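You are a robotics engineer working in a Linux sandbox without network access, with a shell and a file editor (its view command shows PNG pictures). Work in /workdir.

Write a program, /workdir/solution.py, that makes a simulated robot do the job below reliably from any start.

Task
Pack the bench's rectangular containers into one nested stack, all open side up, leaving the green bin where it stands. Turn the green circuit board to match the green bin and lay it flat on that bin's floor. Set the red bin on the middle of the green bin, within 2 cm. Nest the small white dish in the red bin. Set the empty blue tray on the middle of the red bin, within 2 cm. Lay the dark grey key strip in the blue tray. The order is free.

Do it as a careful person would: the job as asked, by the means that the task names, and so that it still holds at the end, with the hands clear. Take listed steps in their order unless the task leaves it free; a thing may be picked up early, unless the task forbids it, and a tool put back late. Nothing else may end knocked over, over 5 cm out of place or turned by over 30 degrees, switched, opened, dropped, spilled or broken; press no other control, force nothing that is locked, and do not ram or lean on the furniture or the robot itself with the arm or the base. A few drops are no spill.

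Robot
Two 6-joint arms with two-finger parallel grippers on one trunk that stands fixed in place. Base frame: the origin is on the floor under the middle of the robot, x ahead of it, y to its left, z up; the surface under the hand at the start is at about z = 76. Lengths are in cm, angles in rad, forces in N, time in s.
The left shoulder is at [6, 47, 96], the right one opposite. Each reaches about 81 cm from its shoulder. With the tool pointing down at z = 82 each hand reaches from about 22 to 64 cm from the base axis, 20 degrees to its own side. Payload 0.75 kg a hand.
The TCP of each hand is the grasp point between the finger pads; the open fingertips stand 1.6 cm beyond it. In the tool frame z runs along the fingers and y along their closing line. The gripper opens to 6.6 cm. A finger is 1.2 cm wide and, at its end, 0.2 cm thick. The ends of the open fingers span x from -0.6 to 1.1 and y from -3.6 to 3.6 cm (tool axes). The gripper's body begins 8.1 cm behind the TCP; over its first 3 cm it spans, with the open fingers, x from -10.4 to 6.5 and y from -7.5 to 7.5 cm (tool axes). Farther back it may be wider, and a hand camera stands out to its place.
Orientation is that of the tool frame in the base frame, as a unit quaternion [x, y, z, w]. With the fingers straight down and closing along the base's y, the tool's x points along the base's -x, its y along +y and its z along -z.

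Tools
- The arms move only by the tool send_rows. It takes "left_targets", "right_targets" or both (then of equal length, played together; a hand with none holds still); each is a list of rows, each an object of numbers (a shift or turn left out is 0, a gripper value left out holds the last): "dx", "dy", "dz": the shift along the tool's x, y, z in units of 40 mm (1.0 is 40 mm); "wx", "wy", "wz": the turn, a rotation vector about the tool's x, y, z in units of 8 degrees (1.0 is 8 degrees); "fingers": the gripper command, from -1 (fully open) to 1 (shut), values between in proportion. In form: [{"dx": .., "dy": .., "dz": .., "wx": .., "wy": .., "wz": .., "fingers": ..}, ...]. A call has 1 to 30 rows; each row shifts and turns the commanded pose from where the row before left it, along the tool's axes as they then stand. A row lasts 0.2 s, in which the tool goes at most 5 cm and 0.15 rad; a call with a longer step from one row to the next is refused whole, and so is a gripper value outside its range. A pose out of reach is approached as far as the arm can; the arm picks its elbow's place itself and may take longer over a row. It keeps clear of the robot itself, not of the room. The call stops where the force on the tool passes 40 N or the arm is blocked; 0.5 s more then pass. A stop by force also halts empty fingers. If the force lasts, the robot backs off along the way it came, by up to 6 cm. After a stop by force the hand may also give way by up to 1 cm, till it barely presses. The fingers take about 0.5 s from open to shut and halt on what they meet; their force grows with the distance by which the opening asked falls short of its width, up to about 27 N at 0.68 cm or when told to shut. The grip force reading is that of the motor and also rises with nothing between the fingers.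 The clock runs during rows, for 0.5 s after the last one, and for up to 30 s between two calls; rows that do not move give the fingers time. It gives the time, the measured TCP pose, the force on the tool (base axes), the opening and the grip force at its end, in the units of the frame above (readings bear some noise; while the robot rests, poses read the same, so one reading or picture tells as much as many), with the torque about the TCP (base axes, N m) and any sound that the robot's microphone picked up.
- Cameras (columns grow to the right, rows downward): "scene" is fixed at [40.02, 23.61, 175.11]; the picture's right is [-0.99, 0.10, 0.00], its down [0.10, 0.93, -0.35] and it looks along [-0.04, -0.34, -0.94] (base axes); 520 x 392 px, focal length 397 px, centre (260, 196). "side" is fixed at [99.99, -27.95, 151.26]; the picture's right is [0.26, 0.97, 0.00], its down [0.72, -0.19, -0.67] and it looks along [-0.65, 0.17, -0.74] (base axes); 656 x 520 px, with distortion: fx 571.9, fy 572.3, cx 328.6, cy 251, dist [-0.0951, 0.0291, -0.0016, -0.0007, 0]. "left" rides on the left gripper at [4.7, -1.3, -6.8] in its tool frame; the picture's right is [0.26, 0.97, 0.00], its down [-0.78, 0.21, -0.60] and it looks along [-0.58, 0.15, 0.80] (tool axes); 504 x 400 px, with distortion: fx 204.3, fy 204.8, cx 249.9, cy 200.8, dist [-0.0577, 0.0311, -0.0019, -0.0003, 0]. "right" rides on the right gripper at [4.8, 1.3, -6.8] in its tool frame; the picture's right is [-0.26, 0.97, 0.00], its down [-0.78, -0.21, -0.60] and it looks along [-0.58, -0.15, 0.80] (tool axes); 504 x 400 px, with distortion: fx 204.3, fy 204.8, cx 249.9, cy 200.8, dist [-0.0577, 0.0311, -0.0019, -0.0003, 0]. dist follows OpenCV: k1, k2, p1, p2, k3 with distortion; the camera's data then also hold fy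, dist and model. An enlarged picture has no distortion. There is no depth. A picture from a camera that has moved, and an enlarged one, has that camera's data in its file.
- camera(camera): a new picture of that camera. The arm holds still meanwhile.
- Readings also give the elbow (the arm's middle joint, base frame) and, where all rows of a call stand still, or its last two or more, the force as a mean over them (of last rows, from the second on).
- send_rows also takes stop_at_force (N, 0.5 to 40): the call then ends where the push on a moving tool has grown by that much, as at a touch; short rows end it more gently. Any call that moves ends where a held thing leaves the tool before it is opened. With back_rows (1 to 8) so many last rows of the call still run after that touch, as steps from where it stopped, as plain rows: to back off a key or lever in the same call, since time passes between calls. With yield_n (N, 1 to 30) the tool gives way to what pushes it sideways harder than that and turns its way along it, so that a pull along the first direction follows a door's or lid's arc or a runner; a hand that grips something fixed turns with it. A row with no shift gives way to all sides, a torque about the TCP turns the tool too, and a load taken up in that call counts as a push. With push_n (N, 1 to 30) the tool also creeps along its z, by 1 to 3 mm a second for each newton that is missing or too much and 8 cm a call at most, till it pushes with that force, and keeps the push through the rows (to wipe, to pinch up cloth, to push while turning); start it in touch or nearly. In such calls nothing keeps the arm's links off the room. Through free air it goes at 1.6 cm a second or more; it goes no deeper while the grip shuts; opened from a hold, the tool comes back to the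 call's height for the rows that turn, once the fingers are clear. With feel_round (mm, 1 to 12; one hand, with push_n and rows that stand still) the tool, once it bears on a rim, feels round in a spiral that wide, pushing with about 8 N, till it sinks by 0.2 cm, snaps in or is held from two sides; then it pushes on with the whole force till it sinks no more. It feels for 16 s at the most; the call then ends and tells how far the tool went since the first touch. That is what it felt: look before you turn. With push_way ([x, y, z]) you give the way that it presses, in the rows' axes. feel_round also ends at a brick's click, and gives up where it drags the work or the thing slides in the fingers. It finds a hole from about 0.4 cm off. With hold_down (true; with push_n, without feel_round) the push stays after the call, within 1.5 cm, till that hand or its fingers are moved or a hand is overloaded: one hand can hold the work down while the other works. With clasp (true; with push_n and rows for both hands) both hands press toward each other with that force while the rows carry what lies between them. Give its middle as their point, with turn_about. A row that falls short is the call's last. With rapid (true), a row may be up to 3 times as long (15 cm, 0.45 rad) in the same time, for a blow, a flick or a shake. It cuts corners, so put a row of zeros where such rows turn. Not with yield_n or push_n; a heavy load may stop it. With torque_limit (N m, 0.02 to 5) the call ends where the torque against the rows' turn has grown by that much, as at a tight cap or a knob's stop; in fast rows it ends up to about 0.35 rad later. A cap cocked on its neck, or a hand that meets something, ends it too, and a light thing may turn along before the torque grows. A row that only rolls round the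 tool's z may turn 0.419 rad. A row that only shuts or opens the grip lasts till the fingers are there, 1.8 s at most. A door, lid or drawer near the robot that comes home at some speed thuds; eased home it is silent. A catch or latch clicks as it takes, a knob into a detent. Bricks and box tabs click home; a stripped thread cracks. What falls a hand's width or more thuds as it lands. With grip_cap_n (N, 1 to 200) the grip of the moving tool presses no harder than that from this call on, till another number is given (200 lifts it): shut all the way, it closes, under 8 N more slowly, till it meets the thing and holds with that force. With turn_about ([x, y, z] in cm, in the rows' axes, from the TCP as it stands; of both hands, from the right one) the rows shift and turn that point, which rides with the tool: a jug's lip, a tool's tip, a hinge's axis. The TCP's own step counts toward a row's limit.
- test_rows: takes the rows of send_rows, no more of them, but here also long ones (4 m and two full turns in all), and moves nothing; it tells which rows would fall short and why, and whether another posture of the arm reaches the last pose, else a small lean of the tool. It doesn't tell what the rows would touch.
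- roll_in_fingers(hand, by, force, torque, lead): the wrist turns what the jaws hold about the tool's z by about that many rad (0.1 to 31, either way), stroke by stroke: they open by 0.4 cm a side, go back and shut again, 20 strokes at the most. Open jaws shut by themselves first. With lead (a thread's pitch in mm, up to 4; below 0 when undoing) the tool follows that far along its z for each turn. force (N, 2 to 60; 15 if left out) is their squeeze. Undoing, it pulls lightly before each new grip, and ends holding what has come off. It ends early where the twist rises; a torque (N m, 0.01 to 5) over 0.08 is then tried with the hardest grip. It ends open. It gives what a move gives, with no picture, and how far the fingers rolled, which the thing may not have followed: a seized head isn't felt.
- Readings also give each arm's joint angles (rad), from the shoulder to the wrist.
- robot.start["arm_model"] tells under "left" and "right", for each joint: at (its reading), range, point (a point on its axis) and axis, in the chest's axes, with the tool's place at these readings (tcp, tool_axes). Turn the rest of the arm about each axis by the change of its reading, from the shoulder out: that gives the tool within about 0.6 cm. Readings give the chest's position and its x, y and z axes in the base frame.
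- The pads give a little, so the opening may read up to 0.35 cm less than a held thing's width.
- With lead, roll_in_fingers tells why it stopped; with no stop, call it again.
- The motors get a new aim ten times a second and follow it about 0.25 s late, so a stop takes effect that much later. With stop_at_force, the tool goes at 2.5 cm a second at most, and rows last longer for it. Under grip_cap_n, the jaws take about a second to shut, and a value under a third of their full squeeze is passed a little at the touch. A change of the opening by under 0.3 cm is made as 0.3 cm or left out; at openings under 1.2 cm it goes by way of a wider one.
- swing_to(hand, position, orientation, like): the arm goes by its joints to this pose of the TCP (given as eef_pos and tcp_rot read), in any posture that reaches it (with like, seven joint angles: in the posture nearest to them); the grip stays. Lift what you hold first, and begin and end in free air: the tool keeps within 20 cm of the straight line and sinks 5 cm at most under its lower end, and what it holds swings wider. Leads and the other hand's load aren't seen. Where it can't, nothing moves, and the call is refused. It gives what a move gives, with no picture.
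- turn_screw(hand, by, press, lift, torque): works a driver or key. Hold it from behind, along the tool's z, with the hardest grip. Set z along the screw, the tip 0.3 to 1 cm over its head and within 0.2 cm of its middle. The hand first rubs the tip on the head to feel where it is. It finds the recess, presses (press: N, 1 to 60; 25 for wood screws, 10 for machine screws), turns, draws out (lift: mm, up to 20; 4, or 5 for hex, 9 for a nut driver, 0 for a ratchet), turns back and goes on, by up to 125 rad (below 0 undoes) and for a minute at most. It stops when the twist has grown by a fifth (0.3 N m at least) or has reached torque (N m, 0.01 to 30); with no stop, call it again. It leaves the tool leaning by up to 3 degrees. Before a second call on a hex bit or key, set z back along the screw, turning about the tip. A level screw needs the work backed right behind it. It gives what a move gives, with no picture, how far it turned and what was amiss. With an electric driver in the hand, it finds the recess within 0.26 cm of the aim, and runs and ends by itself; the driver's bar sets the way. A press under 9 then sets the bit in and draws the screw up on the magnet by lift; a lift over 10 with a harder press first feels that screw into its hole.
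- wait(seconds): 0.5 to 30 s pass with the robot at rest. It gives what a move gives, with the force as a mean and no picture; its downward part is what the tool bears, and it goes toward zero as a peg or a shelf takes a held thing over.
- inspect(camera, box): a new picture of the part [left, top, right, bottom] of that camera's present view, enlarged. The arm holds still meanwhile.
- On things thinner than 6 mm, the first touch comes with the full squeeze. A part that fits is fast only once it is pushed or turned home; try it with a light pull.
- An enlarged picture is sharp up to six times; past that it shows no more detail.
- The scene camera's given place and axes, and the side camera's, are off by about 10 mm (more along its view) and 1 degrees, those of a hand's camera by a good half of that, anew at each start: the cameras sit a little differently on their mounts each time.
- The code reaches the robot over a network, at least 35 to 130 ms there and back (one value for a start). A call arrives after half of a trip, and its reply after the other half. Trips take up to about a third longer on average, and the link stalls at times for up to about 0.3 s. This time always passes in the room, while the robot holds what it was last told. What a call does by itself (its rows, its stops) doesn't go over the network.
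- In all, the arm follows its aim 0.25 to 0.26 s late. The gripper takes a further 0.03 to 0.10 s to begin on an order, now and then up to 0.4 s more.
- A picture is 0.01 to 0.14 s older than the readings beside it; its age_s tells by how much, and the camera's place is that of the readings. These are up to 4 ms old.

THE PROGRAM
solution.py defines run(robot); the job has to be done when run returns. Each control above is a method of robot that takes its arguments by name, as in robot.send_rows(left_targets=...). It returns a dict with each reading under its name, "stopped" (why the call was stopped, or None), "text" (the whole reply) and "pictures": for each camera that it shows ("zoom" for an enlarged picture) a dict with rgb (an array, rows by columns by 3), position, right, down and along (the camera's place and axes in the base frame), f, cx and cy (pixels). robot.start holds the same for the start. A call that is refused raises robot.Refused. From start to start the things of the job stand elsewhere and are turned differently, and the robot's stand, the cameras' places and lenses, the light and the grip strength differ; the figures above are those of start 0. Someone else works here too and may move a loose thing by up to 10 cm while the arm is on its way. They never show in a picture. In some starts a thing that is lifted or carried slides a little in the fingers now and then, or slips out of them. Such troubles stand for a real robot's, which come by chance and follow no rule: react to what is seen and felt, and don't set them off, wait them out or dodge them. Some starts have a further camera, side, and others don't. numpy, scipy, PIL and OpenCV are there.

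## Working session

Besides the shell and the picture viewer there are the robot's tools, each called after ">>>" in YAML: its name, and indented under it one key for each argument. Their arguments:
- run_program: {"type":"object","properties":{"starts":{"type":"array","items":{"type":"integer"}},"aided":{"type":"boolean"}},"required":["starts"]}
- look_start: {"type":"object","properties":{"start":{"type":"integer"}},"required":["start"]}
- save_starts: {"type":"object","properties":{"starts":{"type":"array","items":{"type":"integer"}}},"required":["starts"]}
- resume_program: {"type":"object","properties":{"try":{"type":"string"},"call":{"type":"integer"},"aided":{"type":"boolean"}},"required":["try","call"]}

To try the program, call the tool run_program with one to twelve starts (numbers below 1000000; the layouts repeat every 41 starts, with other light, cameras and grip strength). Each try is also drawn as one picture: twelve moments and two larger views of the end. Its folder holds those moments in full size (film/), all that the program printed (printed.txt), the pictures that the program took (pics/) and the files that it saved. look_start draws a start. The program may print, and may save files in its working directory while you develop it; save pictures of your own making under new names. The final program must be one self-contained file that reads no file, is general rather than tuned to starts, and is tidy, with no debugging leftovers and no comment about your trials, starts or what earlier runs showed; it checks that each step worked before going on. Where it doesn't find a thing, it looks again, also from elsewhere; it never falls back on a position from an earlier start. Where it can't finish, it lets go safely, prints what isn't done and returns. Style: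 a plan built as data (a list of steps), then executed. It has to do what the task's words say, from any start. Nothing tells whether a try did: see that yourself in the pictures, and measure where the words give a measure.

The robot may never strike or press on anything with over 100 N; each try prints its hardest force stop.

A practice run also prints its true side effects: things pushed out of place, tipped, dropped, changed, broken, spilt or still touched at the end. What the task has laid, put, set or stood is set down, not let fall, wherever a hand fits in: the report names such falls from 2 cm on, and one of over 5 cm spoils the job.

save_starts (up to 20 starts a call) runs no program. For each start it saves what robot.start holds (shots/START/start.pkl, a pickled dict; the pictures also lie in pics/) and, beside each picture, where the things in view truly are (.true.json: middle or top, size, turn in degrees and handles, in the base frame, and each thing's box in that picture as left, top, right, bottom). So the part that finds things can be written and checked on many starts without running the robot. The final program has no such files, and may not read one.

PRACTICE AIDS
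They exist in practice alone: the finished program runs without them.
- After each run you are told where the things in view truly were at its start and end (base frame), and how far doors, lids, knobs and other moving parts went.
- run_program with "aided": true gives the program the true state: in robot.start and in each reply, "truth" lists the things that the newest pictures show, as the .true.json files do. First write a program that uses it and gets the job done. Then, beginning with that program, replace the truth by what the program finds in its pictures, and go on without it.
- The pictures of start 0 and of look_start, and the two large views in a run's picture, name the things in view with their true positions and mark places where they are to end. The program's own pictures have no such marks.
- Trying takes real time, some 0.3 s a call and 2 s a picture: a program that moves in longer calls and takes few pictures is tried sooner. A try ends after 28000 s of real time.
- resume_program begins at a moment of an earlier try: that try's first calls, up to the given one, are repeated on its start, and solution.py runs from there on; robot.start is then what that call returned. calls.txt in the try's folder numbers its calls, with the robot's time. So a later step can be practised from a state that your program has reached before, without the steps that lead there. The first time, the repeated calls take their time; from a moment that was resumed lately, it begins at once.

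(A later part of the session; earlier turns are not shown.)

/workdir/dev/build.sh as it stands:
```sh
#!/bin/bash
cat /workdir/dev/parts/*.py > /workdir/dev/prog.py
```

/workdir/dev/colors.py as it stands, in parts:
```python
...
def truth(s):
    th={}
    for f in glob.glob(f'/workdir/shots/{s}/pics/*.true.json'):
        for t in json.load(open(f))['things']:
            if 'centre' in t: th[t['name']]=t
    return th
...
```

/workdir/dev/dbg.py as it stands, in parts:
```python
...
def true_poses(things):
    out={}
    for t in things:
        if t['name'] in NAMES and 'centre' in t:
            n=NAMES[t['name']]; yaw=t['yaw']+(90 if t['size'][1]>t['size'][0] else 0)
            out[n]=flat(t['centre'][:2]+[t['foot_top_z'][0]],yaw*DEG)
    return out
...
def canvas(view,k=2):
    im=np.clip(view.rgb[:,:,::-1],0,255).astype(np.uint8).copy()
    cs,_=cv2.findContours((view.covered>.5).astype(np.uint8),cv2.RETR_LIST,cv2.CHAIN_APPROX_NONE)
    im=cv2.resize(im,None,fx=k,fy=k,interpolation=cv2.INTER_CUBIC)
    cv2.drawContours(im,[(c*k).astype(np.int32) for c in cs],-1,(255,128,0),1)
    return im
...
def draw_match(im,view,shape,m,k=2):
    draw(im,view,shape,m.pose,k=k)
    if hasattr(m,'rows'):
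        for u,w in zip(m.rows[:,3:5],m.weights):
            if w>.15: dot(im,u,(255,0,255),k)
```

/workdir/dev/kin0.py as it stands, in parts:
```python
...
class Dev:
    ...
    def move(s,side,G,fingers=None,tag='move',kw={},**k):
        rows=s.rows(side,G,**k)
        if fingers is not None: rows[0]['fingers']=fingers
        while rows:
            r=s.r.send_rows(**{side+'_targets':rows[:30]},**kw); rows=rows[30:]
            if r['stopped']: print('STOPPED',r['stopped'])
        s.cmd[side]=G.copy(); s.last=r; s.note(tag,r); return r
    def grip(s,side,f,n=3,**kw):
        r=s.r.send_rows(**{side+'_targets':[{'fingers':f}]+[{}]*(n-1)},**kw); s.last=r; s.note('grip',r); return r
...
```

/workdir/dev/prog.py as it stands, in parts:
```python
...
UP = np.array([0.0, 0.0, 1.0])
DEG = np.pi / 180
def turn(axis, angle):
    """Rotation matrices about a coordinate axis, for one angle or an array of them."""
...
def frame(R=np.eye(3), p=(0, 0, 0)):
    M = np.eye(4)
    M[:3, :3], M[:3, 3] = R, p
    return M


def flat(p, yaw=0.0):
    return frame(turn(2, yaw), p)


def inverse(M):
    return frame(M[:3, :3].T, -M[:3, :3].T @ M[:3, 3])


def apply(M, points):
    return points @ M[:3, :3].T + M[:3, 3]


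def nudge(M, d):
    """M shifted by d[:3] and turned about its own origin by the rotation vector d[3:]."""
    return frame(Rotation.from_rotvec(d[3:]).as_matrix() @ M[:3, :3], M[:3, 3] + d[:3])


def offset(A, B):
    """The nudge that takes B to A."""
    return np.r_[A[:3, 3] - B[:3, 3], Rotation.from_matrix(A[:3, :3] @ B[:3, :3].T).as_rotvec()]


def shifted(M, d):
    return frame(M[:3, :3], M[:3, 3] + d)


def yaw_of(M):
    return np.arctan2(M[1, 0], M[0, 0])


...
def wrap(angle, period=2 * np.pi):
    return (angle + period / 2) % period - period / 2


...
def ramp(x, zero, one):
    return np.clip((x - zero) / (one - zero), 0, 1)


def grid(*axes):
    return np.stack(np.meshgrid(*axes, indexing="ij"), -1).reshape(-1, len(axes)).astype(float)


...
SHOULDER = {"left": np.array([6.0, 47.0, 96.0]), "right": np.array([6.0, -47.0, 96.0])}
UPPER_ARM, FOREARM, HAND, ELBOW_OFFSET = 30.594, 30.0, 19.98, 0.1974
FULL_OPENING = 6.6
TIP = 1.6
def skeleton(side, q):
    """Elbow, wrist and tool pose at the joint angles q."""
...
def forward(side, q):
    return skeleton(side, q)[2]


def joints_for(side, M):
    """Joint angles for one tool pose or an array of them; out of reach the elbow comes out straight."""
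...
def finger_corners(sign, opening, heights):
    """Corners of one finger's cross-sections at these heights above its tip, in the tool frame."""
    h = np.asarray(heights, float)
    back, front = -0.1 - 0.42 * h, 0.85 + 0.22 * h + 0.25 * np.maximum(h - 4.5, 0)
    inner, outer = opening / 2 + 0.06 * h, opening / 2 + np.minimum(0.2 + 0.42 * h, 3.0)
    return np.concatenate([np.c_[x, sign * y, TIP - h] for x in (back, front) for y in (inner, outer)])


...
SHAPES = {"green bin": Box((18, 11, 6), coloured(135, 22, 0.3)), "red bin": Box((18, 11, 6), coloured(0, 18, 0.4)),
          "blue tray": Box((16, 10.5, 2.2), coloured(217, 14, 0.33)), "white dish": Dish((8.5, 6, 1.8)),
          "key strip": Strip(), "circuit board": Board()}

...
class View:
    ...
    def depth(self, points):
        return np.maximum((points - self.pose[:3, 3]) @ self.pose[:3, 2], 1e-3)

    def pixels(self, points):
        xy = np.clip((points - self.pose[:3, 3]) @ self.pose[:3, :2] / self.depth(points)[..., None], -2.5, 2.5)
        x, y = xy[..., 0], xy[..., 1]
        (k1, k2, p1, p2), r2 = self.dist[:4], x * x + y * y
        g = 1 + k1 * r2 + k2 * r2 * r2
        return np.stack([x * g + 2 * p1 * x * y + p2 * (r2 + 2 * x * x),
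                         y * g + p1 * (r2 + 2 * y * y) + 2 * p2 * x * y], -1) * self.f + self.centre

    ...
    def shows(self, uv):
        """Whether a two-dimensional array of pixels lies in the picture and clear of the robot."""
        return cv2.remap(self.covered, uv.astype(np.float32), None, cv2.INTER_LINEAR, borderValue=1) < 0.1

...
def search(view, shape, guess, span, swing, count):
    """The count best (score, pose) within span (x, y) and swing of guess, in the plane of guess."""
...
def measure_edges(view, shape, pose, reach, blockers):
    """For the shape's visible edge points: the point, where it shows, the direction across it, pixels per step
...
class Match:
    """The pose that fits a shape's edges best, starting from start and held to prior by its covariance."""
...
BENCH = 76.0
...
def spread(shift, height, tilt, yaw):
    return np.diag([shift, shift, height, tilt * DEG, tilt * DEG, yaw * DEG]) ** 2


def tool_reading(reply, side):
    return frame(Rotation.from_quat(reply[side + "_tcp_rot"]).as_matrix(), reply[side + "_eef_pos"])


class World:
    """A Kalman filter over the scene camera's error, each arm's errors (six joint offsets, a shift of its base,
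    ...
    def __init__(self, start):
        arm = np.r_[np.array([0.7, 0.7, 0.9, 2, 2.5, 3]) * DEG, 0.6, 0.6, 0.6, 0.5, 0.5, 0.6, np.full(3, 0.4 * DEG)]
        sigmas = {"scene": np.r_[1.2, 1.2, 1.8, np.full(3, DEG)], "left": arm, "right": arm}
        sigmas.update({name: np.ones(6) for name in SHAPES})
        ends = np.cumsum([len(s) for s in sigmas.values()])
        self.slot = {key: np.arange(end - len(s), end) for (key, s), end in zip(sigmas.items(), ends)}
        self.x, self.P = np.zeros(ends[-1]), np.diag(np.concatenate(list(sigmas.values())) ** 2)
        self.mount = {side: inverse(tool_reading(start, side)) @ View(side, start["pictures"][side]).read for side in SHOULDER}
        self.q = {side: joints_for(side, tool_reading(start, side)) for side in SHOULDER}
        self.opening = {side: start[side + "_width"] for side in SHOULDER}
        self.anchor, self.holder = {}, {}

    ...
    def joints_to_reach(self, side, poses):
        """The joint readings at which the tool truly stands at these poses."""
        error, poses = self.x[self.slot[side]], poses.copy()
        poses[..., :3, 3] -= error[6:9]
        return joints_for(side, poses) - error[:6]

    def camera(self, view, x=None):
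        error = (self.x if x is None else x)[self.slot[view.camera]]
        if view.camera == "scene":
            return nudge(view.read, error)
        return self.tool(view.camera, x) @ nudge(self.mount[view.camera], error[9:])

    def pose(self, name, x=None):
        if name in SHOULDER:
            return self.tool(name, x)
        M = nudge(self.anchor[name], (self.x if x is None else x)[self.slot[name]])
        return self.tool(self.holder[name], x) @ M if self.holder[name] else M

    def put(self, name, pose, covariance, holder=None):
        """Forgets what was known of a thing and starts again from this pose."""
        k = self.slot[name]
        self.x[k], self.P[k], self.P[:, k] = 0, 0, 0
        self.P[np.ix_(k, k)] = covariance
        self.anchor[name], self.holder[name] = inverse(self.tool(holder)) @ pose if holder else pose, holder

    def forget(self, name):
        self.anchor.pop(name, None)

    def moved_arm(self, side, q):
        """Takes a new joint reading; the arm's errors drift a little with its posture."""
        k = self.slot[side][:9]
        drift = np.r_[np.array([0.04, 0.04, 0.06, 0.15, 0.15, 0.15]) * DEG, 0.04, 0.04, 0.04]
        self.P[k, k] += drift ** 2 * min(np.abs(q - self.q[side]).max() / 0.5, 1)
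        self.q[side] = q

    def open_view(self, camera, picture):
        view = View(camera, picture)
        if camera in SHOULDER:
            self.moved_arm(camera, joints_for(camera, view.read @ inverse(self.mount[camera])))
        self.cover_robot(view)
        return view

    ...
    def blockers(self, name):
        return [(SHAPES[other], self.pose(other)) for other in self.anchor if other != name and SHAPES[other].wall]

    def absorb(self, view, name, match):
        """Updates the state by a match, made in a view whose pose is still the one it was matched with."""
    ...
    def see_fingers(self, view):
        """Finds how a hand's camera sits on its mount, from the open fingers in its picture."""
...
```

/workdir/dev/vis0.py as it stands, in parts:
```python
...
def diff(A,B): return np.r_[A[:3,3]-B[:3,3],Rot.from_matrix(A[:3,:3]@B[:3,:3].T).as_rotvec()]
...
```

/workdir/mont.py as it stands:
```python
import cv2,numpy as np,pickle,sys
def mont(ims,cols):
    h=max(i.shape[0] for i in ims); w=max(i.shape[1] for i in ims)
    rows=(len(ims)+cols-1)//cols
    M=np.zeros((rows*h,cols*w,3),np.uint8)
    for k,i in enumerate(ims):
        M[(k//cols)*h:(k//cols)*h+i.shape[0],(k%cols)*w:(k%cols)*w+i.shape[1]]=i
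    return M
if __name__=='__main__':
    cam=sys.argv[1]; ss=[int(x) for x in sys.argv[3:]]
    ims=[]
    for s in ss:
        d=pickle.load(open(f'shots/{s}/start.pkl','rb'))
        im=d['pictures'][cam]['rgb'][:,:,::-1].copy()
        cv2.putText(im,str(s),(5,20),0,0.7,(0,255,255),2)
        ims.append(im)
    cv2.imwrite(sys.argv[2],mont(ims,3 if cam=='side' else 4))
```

```bash
cd /workdir/dev/parts
sed -i 's/np.array(\[0.7, 0.7, 0.9, 2, 2.5, 3\])/np.array([0.9, 0.7, 0.9, 4, 2.5, 3])/' 40_world.py
cat > 50_arm.py <<'E'

# ---------------------------------------------------------------- moving an arm


class Trouble(Exception):
    """Something did not go as planned; the step is looked at afresh."""


def eased(count):
    """count fractions up to 1 that start and end gently."""
    t = np.arange(1, count + 1) / count
    return t - 0.6 * np.sin(2 * np.pi * t) / (2 * np.pi)


def between(A, B, pace):
    """Poses on the straight way from A to B, about pace cm (or pace / 30 rad) apart."""
    d = offset(B, A)
    count = int(np.ceil(max(np.linalg.norm(d[:3]), 30 * np.linalg.norm(d[3:]), 0.1) / pace))
    return np.array([nudge(A, d * t) for t in eased(count)])


class Arm:
    """Brings the true tool to poses, allowing for the arm's estimated errors and for its joints' friction."""

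    def __init__(self, robot, world, side):
        self.robot, self.world, self.side = robot, world, side
        self.aim = tool_reading(robot.start, side)
        self.wanted = world.q[side].copy()
        self.bias, self.way = np.zeros(6), np.zeros(6)

    def lag(self, q):
        """How far the joints' aims have to lie beyond q, given the way in which each last turned."""
        lever = np.linalg.norm((skeleton(self.side, q)[1] - SHOULDER[self.side])[:2])
        friction = np.array([2.2, 0.39 * lever, 7.5, 3, 3.5, 2.5])
        return self.bias + (np.array([0, 12.5 - 0.5 * lever, 0, 0, 0, 0]) + self.way * friction) / 1000

    def rows_to(self, q):
        self.way, self.wanted = np.clip(self.way + (q - self.wanted) / 0.0015, -1, 1), q
        start, rows = self.aim, []
        d = offset(forward(self.side, q + self.lag(q)), start)
        count = int(np.ceil(max(np.linalg.norm(d[:3]) / 4.8, np.linalg.norm(d[3:]) / 0.145, 1e-6)))
        for i in range(count):
            R = self.aim[:3, :3].T
            values = np.r_[R @ d[:3] / 4, R @ d[3:] / (8 * DEG)] / count
            rows.append(dict(zip(("dx", "dy", "dz", "wx", "wy", "wz"), values.tolist())))
            self.aim = nudge(start, d * (i + 1) / count)
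        return rows

    def send(self, rows, **options):
        for first in range(0, len(rows), 30):
            reply = self.robot.send_rows(**{self.side + "_targets": rows[first:first + 30]}, **options)
            self.world.moved_arm(self.side, joints_for(self.side, tool_reading(reply, self.side)))
            self.world.opening[self.side] = reply[self.side + "_width"]
            if reply["stopped"]:
                self.wanted, self.way = self.world.q[self.side].copy(), np.zeros(6)
                self.aim = forward(self.side, self.wanted + self.lag(self.wanted))
                raise Trouble(f"the {self.side} arm was stopped: {reply['stopped']}")

    def run(self, path, opening=None, free=True, **options):
        """Follows a path of joint readings; in free air, what is left over is learnt for the next move."""
        rows = [row for q in path for row in self.rows_to(q)] + [{}]
        if opening is not None:
            rows[0]["fingers"] = 1 - 2 * opening / FULL_OPENING
        self.send(rows, **options)
        if free:
            self.learn()

    def learn(self):
        miss = np.clip(self.wanted - self.world.q[self.side], -0.04, 0.04)
        self.bias += miss
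        self.wanted = self.wanted - miss

    def line(self, goal, pace=1.5, **options):
        here = shifted(forward(self.side, self.wanted + self.world.x[self.world.slot[self.side][:6]]),
                       self.world.x[self.world.slot[self.side][6:9]])
        self.run(self.world.joints_to_reach(self.side, between(here, goal, pace)), **options)

    def miss(self, goal):
        return goal[:3, 3] - self.world.tool(self.side)[:3, 3]

    def settle(self, goal, across=0.12, height=0.3):
        """Corrects until the tool stands within these distances of goal."""
        for _ in range(3):
            miss = self.miss(goal)
            if np.linalg.norm(miss[:2]) < across and abs(miss[2]) < height:
                break
            self.line(goal)

    def fingers(self, opening):
        self.send([{"fingers": 1 - 2 * opening / FULL_OPENING}, {}, {}])
        return self.world.opening[self.side]

E
cat > 60_planner.py <<'E'

# ---------------------------------------------------------------- choosing grips, places and ways

REACH = 57.8
JOINT_LOW = np.array([-2.9, -1.7, 0.6, -1.9, 0.25, -2.85])
JOINT_HIGH = np.array([2.9, 1.12, 2.6, 1.9, 2.08, 2.85])
PAD = np.array([0.37, 0.0, TIP])
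BODY = np.r_[grid([-2.5, 0, 2], np.arange(-7.5, 7.6, 1.0), [-7.4]), grid(np.arange(-10.4, -2, 1.0), [-2.5, 0, 2.5], [-8.1]),
             grid([3.5, 5, 6.5], np.arange(-3, 3.1, 1.0), [-6.3])]


def finger_points(opening):
    return np.concatenate([finger_corners(sign, opening, np.arange(0, 7.3, 0.6)) for sign in (-1, 1)])


def pointing(point, heading, lean):
    """The tool with the middle of its fingertips at point. The fingers close across heading, and lean that way."""
    R = turn(2, heading) @ turn(1, np.pi - lean)
    return frame(R, np.asarray(point) - R @ PAD)


class Grip:
    """A tool pose in a thing's frame, the width that it closes on, and how much less it is liked than the best."""

    def __init__(self, point, heading, lean, width, spare, cost):
        self.tool, self.width, self.opening = pointing(point, heading, lean), width, width + spare
        self.release = max(width + 0.8, 1.3)
        self.cost = cost + (lean / 0.5) ** 2


def grips_on(shape):
    length, width, height = shape.size
    if shape.wall:
        z = max(height - 2.8, 0.55)
        spots = [((along, s * (width / 2 - 0.1), z), 0, shape.wall, 0.3 * abs(along))
                 for s in (-1, 1) for along in (0, -0.15 * length, 0.15 * length)]
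        spots += [((s * (length / 2 - 0.1), 0, z), np.pi / 2, shape.wall, 0.04 * (length - width) ** 2) for s in (-1, 1)]
    elif isinstance(shape, Strip):
        spots = [((0, 0, 0.2), 0, width, 0)]
    else:
        spots = [((5.08, -0.7, 0.3), np.pi / 2, 0.7, 0)]
    return [Grip(np.array(point) + 0.4 * abs(np.sin(lean)) * UP, heading + flip, lean, thickness, spare, cost + extra)
            for point, heading, thickness, cost in spots for flip in (0, np.pi)
            for lean in np.arange(-40, 41, 8) * DEG for spare, extra in ((2.0, 0), (1.2, 0.5))]


def distance_to(shape, pose, points):
    """From points to a container's walls, or to a solid thing."""
    local = apply(inverse(pose), points)
    corner = np.abs(local[..., :2]) - (shape.size[:2] / 2 - 0.8)
    aside = np.linalg.norm(np.maximum(corner, 0), axis=-1) + np.minimum(corner.max(-1), 0) - 0.8
    if shape.wall:
        aside = np.abs(aside + shape.wall / 2) - shape.wall / 2
    return np.hypot(np.maximum(aside, 0), np.maximum(local[..., 2] - shape.size[2], 0))


def carried(poses, points):
    return np.einsum("nij,pj->npi", poses[:, :3, :3], points) + poses[:, None, :3, 3]


class Planner:
    def __init__(self, world):
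        self.world = world
        self.overview = None

    def clearance(self, poses, points, ignore=()):
        """For each pose, the least distance from the points that ride on it to the known things."""
        X, least = carried(poses, points), np.full(len(poses), 9.0)
        for name in self.world.anchor:
            if name not in ignore and not self.world.holder[name]:
                least = np.minimum(least, distance_to(SHAPES[name], self.world.pose(name), X).min(1))
        return least

    def strain(self, side, tools):
        """A cost for standing near the end of the arm's reach or of a joint's range; infinite beyond."""
        q = self.world.joints_to_reach(side, tools)
        room = np.minimum(q - JOINT_LOW, JOINT_HIGH - q)
        cost = 4 * ramp(room[:, 2], 0.45, 0) ** 2 + ramp(room, 0.2, 0).sum(1) + 0.06 * q[:, 5] ** 2
        return np.where(room.min(1) > 0, cost, np.inf)

    def standing_cost(self, side, name, grip, poses, opening, rise):
        """The cost of having the hand on the thing at each of these poses, and rise above them."""
        tools = poses @ grip.tool
        raised = tools.copy()
        raised[:, 2, 3] += rise
        cost = np.maximum(self.strain(side, tools), self.strain(side, raised))
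        ok = np.isfinite(cost)
        if ok.any():
            tools = tools[ok]
            body = np.minimum(self.clearance(tools, BODY), carried(tools, BODY)[..., 2].min(1) - BENCH - 1)
            if SHAPES[name].wall:
                body = np.minimum(body, distance_to(SHAPES[name], np.eye(4), apply(grip.tool, BODY)).min())
            room = np.minimum(self.clearance(tools, finger_points(opening), [name]), body - 0.5)
            cost[ok] += np.where(room > 0.2, 5 * ramp(room, 1.4, 0) ** 2, np.inf)
        return cost

    def options(self, side, name, sources, targets):
        """Costs by grip of taking the thing at each source and of leaving it at each target."""
        grips = grips_on(SHAPES[name])
        rise = np.maximum(targets[:, 2, 3].max() + 2.5 - sources[:, 2, 3], 6)
        take = np.array([g.cost + self.standing_cost(side, name, g, sources, g.opening, rise) for g in grips])
        leave = np.array([self.standing_cost(side, name, g, targets, g.release, 6) if np.isfinite(c).any()
                          else np.full(len(targets), np.inf) for g, c in zip(grips, take)])
        return grips, take, leave

    def carry(self, side, name, held, start, end, pace=1.6):
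        """Joint path that lifts the held thing (held: the tool in its frame) from start, as little as clears what
        is in the way, and brings it to hover above end; None if the arm cannot follow."""
        shape = SHAPES[name]
        rim = np.r_[shape.outline[0], 0.5 * shape.outline[0]] * [1, 1, 0]
        points = np.r_[rim, apply(held, np.r_[BODY, finger_points(0.5)])]
        inside = [other for other in self.world.anchor if other != name and self.contains(name, other)]
        short = wrap(yaw_of(end) - yaw_of(start))
        for swing in (short, short - np.sign(short) * 2 * np.pi):
            count = int(np.ceil(max(np.linalg.norm((end - start)[:2, 3]), 20 * abs(swing), 1) / pace))
            for height in max(start[2, 3], end[2, 3]) + np.arange(2.5, 18):
                a, b = shifted(start, (height - start[2, 3]) * UP), shifted(end, (height - end[2, 3]) * UP)
                rest = offset(b, nudge(a, np.r_[0, 0, 0, 0, 0, swing]))
                across = np.array([nudge(nudge(a, np.r_[0, 0, 0, 0, 0, swing * t]), rest * t) for t in eased(count)])
                if self.clearance(across, points, inside + [name]).min() > 2.0:
                    break
            tools = np.r_[between(start, a, pace), [self.within_reach(side, M @ held) @ inverse(held) for M in across]] @ held
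            path = self.world.joints_to_reach(side, tools)
            if np.abs(np.diff(path, axis=0)).max() < 0.5 and np.all((path > JOINT_LOW - 0.1) & (path < JOINT_HIGH + 0.1)):
                return path
        return None

    def contains(self, container, name):
        if not SHAPES[container].wall or name not in self.world.anchor or container not in self.world.anchor:
            return False
        local = apply(inverse(self.world.pose(container)), self.world.pose(name)[:3, 3])
        return bool(np.all(np.abs(local[:2]) < SHAPES[container].size[:2] / 2) and -0.5 < local[2] < 1.5)

    def within_reach(self, side, tool):
        """The tool pose, drawn level toward the shoulder as far as is needed to reach it."""
        wrist = tool[:3, 3] - HAND * tool[:3, 2] - SHOULDER[side]
        out, most = np.linalg.norm(wrist[:2]), np.sqrt((REACH + 0.7) ** 2 - wrist[2] ** 2)
        return shifted(tool, np.r_[wrist[:2], 0] * min(most / out - 1, 0))

    def travel(self, side, goal):
        """Joint path for the empty hand: up, over everything, and down to goal."""
        here, points = self.world.tool(side), np.r_[BODY, finger_points(FULL_OPENING)]
        for height in np.arange(BENCH + 11, BENCH + 30, 2):
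            a, b = (self.within_reach(side, shifted(M, max(height - M[2, 3], 0) * UP)) for M in (here, goal))
            qa, qb = self.world.joints_to_reach(side, np.array([a, b]))
            count = int(np.ceil(max(np.abs(qb - qa).max() / 0.085, np.linalg.norm((b - a)[:3, 3]) / 2.8, 1)))
            over = qa + eased(count)[:, None] * (qb - qa)
            tools = np.array([forward(side, q + self.world.x[self.world.slot[side][:6]]) for q in over])
            if self.clearance(tools, points).min() > 3 and carried(tools, points)[..., 2].min() > BENCH + 8:
                break
        up, down = (self.world.joints_to_reach(side, between(A, B, 2.2)) for A, B in ((here, a), (b, goal)))
        return np.r_[up, over, down]

    def vantage(self, side, point, distance, spin):
        """A tool pose from which the hand's camera sees point above its fingers."""
        heading = np.arctan2(*(point - SHOULDER[side])[1::-1])
        for lean in np.arange(0, 56, 5) * DEG:
            tool = pointing(point, heading, lean) @ frame(turn(2, spin), [-2, 0, -distance])
            if np.allclose(tool, self.within_reach(side, shifted(tool, tool[:3, 2] * 2)) @ frame(p=[0, 0, -2])):
                break
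        return self.within_reach(side, tool)

E
cat > 70_job.py <<'E'

# ---------------------------------------------------------------- doing the job

PARK = {"left": pointing([30, 40, 104], -0.35, 0), "right": pointing([28, -58, 106], -0.35, 0)}
ENOUGH = 0.3


class Job:
    def __init__(self, robot):
        self.robot, self.world = robot, World(robot.start)
        self.planner = Planner(self.world)
        self.arms = {side: Arm(robot, self.world, side) for side in SHOULDER}
        self.overview = None

    # -- looking

    def picture(self, camera):
        return self.world.open_view(camera, self.robot.camera(camera=camera)["pictures"][camera])

    def close_up(self, point, radius):
        """An enlarged scene picture that shows radius around point."""
        view = self.overview
        half = view.f[0] * radius / view.depth(point) * view.size / view.size.min()
        middle = np.clip(view.pixels(point), half, view.size - half)
        box = np.r_[np.maximum(middle - half, 0), np.minimum(middle + half, view.size)].round().astype(int).tolist()
        return self.world.open_view("scene", self.robot.inspect(camera="scene", box=box)["pictures"]["zoom"])

    def take_in(self, view):
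        """Updates the world by all that the view shows. For each thing in view: whether it was where expected."""
        world, seen = self.world, {}
        if view.camera in SHOULDER and world.opening[view.camera] > FULL_OPENING - 0.1:
            world.see_fingers(view)
        shown = {name: measure_edges(view, SHAPES[name], world.pose(name), 2, world.blockers(name))[1] for name in world.anchor}
        for name in sorted(shown, key=lambda n: -shown[n] * SHAPES[n].size[1]):
            if shown[name] > 0.2:
                match = world.match(view, name)
                seen[name] = match.support > ENOUGH and match.surprise < 30
                if seen[name]:
                    world.absorb(view, name, match)
        return seen

    def find(self, name):
        """Searches the whole bench in the scene picture, and makes sure of the find in an enlarged one."""
        world, shape, view = self.world, SHAPES[name], self.overview
        view.pose = world.camera(view)
        z, loose = (BENCH - 0.5, spread(2, 0.4, 1.5, 5)) if isinstance(shape, Board) else (BENCH, spread(2, 0.1, 0.5, 5))
        found = search(view, shape, flat([47, -8, z]), (27, 50), np.pi, 5)
        matches = [(score, Match(view, shape, pose, pose, spread(1, 1.5, 1.5, 6))) for score, pose in found]
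        for score, match in sorted(matches, key=lambda m: -m[0] - m[1].support)[:3]:
            world.put(name, flat([*match.pose[:2, 3], z], yaw_of(match.pose)), loose)
            near = view if shape.size[2] > 2 else self.close_up(match.pose[:3, 3], shape.size[0] / 2 + 3)
            match = world.match(near, name)
            if match.support > 0.45:
                world.absorb(near, name, match)
                return True
        world.forget(name)
        return False

    def park(self, side):
        if np.linalg.norm(self.arms[side].miss(PARK[side])) > 6:
            self.arms[side].run(self.planner.travel(side, PARK[side]), FULL_OPENING)

    def survey(self):
        for side in SHOULDER:
            self.park(side)
        self.overview = self.picture("scene")
        for name in SHAPES:
            self.find(name)

    def calibrate(self, side, names):
        for name, spin in zip(names, (0.0, 0.7, -0.5)):
            self.arms[side].run(self.planner.travel(side, self.planner.vantage(side, self.world.pose(name)[:3, 3], 24, spin)), FULL_OPENING)
            self.take_in(self.picture(side))

E
cd ..; ./build.sh
cat > trace.py <<'E'
"""Development wrapper: logs what the program sees and does."""
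from dbg import *
import prog, os
def short(n): return n.split()[0][:5]
class Spy:
    def __init__(s,robot): s._r=robot; s.start=robot.start; s.Refused=robot.Refused; s.n=0; s.log=[('start',{},robot.start)]; s.truth=true_poses(robot.start.get('truth',[]))
    def __getattr__(s,k):
        f=getattr(s._r,k)
        def call(**kw):
            r=f(**kw); s.n+=1; s.log.append((k,kw,r)); s.last=r
            if r.get('stopped'): print(f'[{s.n}] STOP',r['stopped'])
            if r.get('truth'): s.truth.update(true_poses(r['truth']))
            return r
        return call
STATE={}
def install():
    ti=prog.Job.take_in; wm=prog.World.match
    def match(w,view,name):
        prior=w.pose(name); m=wm(w,view,name); d=offset(m.pose,prior)
        view.__dict__.setdefault('notes',[]).append(f"{short(name)} v{m.visible:.1f} s{m.support:.2f} m{m.surprise:.0f} d{np.linalg.norm(d[:3]):.2f}")
        if not hasattr(view,'im'): view.im=canvas(view)
        draw_match(view.im,view,SHAPES[name],m); return m
    def take_in(job,view,*a,**k):
        r=ti(job,view,*a,**k); n=job.robot.n
        print(f'[{n}] {view.camera}:',' | '.join(getattr(view,'notes',[])))
        cv2.imwrite(f'v{n:03d}_{view.camera}.jpg',getattr(view,'im',None) if hasattr(view,'im') else canvas(view)); return r
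    prog.World.match=match; prog.Job.take_in=take_in
def save(spy):
    pickle.dump(spy.log,open('log.pkl','wb'))
E
mv trace.py spy.py
cat > ../solution.py <<'E'
import sys; sys.path.insert(0,'/workdir/dev')
from spy import *
install()
def run(robot):
    robot=Spy(robot); J=Job(robot); W=J.world; P=J.planner
    try:
        J.survey(); print(list(W.anchor))
        J.calibrate('left',['circuit board','blue tray'])
        name='circuit board'; A=J.arms['left']
        src=W.pose(name)[None]; grips,take,leave=P.options('left',name,src,src)
        g=grips[int(take[:,0].argmin())]; print('grip cost',take.min(),g.tool.round(2).tolist())
        A.run(P.travel('left',shifted(W.pose(name)@g.tool,7*UP)),FULL_OPENING); J.take_in(J.picture('left'))
        G=W.pose(name)@g.tool
        A.line(shifted(G,1.8*UP),opening=g.opening); print('miss',A.miss(shifted(G,1.8*UP))); A.settle(shifted(G,1.8*UP)); print('miss',A.miss(shifted(G,1.8*UP)))
        J.take_in(J.picture('left')); G=W.pose(name)@g.tool
        A.line(G,0.6,free=False); print('miss',A.miss(G)); J.take_in(J.picture('left'))
        print('width',A.fingers(0),robot.last['left_finger_force']); J.take_in(J.picture('left'))
        rest=W.pose(name); W.put(name,rest,spread(.2,.2,4,3),'left')
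        A.line(shifted(G,5*UP),1.0); print('miss',A.miss(shifted(G,5*UP)),'width',W.opening); J.take_in(J.picture('left')); J.take_in(J.close_up(W.pose(name)[:3,3],11))
        print('held',offset(W.pose(name),rest),robot.truth[name][:3,3])
        print([t for t in robot.last['truth'] if 'board' in t['name']])
        A.line(shifted(G,-.4*UP),1.0,free=False); print('miss',A.miss(shifted(G,-.4*UP)),robot.last['text'])
        A.fingers(g.release); W.put(name,W.pose(name),spread(.3,.2,2,3)); A.line(shifted(G,7*UP),1.2); J.take_in(J.picture('left'))
    finally: save(robot)
E
```

```text
(no output)
```

>>> run_program:
  starts: [0]
  aided: true

```text
start 0: the program ran to its end; ended at 40 s after 26 calls; force stops 0; side effects: none; picture: runs/007_start0/film.png
truly, at the start (base frame, cm): circuit board middle [51.5, 16.9, 75.8], turned 49.0 degrees; green tested bin top [50.8, -20.5, 76.2], turned 90.0 degrees; red reject bin middle [53.5, -34.8, 79.0], turned -90.0 degrees; green tested bin middle [50.8, -20.5, 79.0], turned 90.0 degrees; screw dish middle [35.3, -37.6, 76.9], turned -149.0 degrees; red reject bin top [53.5, -34.8, 76.2], turned -90.0 degrees; key strip tray middle [54.8, -7.2, 77.1], turned -92.0 degrees; silicone key strip middle [35.9, -24.3, 76.4], turned 62.0 degrees; key strip tray top [54.8, -7.2, 76.2], turned -92.0 degrees; lot card middle [36.6, -5.0, 76.1], turned -90.0 degrees; panel housing middle [36.9, -59.9, 77.5], turned -90.0 degrees; panel housing middle [43.9, -59.9, 77.5], turned -90.0 degrees; panel housing middle [51.0, -60.2, 77.5], turned -90.0 degrees; inspection stamp middle [40.0, 38.5, 79.2], turned 0.0 degrees
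truly, at the end (base frame, cm): circuit board middle [51.7, 16.7, 75.8], turned 49.0 degrees; green tested bin top [50.8, -20.5, 76.2], turned 90.0 degrees; red reject bin middle [53.5, -34.8, 79.0], turned -90.0 degrees; green tested bin middle [50.8, -20.5, 79.0], turned 90.0 degrees; screw dish middle [35.3, -37.6, 76.9], turned -149.0 degrees; red reject bin top [53.5, -34.8, 76.2], turned -90.0 degrees; key strip tray middle [54.8, -7.2, 77.1], turned -92.0 degrees; silicone key strip middle [35.9, -24.3, 76.4], turned 62.0 degrees; key strip tray top [54.8, -7.2, 76.2], turned -92.0 degrees; ink pad middle [53.5, 39.2, 76.1], turned -90.0 degrees; tester mains cord middle [77.5, 22.7, 76.6]; inspection stamp middle [40.0, 38.5, 79.2], turned 0.0 degrees; panel housing middle [36.9, -59.9, 77.5], turned -90.0 degrees; lot card middle [36.6, -5.0, 76.1], turned -90.0 degrees; panel housing middle [43.9, -59.9, 77.5], turned -90.0 degrees; tester lid middle [76.1, -8.8, 83.4], turned to -0.0 degrees (shut 0.0, open 100.0)
truly, parts that move: screwdriver bit turns from 0 (shut) to 360 (open) degrees: -0 at the start, -0 to -0 on the way, -0 at the end; torque ring turns from -90 (shut) to 90 (open) degrees: -0 at the start, -0 to -0 on the way, -0 at the end; tester lid turns from 0 (shut) to 100 (open) degrees: -0 at the start, -0 to -0 on the way, -0 at the end; test button slides from 0 (shut) to 4 (open) mm: -0 at the start, -0 to -0 on the way, -0 at the end
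['green bin', 'red bin', 'blue tray', 'white dish', 'key strip', 'circuit board']
[8] left: circu v1.0 s0.50 m1 d1.53 | blue v0.6 s0.42 m1 d0.36 | green v0.3 s0.62 m3 d0.33
[10] left: blue v1.0 s0.43 m5 d0.47 | green v0.8 s0.50 m3 d0.20 | red v0.6 s0.50 m2 d0.07
grip cost 0.08183893907518139 [[0.0, 1.0, -0.0, 5.08], [0.99, -0.0, -0.14, -0.84], [-0.14, 0.0, -0.99, 1.99], [0.0, 0.0, 0.0, 1.0]]
[12] left: circu v1.0 s0.69 m2 d0.40
miss [-0.15  0.15 -0.08]
miss [ 0.02 -0.11  0.23]
[15] left: circu v0.8 s0.77 m0 d0.02
miss [ 0.13 -0.13 -0.1 ]
[17] left: circu v0.8 s0.78 m0 d0.02
width 0.58 27.4
[19] left: circu v0.8 s0.80 m0 d0.02 | blue v0.3 s0.17 m2 d0.23
miss [ 0.1  -0.03 -0.02] width {'left': 0.58, 'right': 6.61}
[21] left: circu v0.8 s0.78 m0 d0.05
[22] scene: circu v0.3 s0.77 m0 d0.05
held [ 0.04 -0.    4.98  0.   -0.    0.  ] [51.6 16.9 80.3]
[{'name': 'circuit board', 'centre': [51.6, 16.9, 80.8], 'size': [14.8, 5.9, 1.1], 'yaw': 49.0, 'tilt': 0, 'foot_top_z': [80.3, 81.4]}]
miss [-0.    0.01 -0.43] clock: 36.0
left_eef_pos: [55.6, 20.38, 77.38]
left_tcp_rot: [0.348, 0.935, -0.024, 0.061]
left_wrist_force: [-1.7, 0.6, 9.3]
left_torque: [0.3, 0.37, 0.0]
left_width: 0.58
left_finger_force: 27.1
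left_joint angles: [0.48, 0.88, 0.0, 1.152, 0.04, 0.986, -0.253]
left_elbow: [29.89, 34.6, 110.49]
right_eef_pos: [28.2, -58.14, 107.26]
right_tcp_rot: [0.174, 0.985, 0.004, -0.003]
right_wrist_force: [5.1, -1.9, 0.5]
right_torque: [0.05, 0.12, -0.03]
right_width: 6.61
right_finger_force: 0.0
right_joint angles: [-0.471, -0.36, 0.0, 1.895, 0.007, 1.614, -0.122]
right_elbow: [1.5, -44.69, 126.21]
left joints allow a turn about the tool's z of: [2.793, -3.316]
chest position: [-0.01, 0.02, 95.99]
chest axes: [[1.0, 0.0, 0.0002], [0.0, 1.0, 0.0], [-0.0002, 0.0, 1.0]]
[26] left: circu v1.0 s0.69 m0 d0.12
```

```bash
cd /workdir; cat > dev/show.py <<'E'
import sys,glob,cv2; sys.path.insert(0,'/workdir')
from mont import mont
d=sorted(glob.glob(f'/workdir/runs/{sys.argv[1]}*'))[0]; fs=sorted(glob.glob(d+'/v*.jpg'))
if len(sys.argv)>2: fs=[f for f in fs if int(f.split('/')[-1][1:4]) in map(int,sys.argv[2:])]
ims=[]
w=(756 if len(fs)<=4 else 504 if len(fs)<=9 else 378)
for f in fs:
    im=cv2.imread(f); im=cv2.resize(im,(w,int(im.shape[0]*w/im.shape[1])),interpolation=cv2.INTER_AREA); cv2.putText(im,f.split('/')[-1][1:-4],(5,18),0,.6,(0,255,255),2); ims.append(im)
cv2.imwrite('/workdir/viz/t.png',mont(ims,min(len(ims),1512//w)))
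E
python dev/show.py 007
```

```text
(no output)
```

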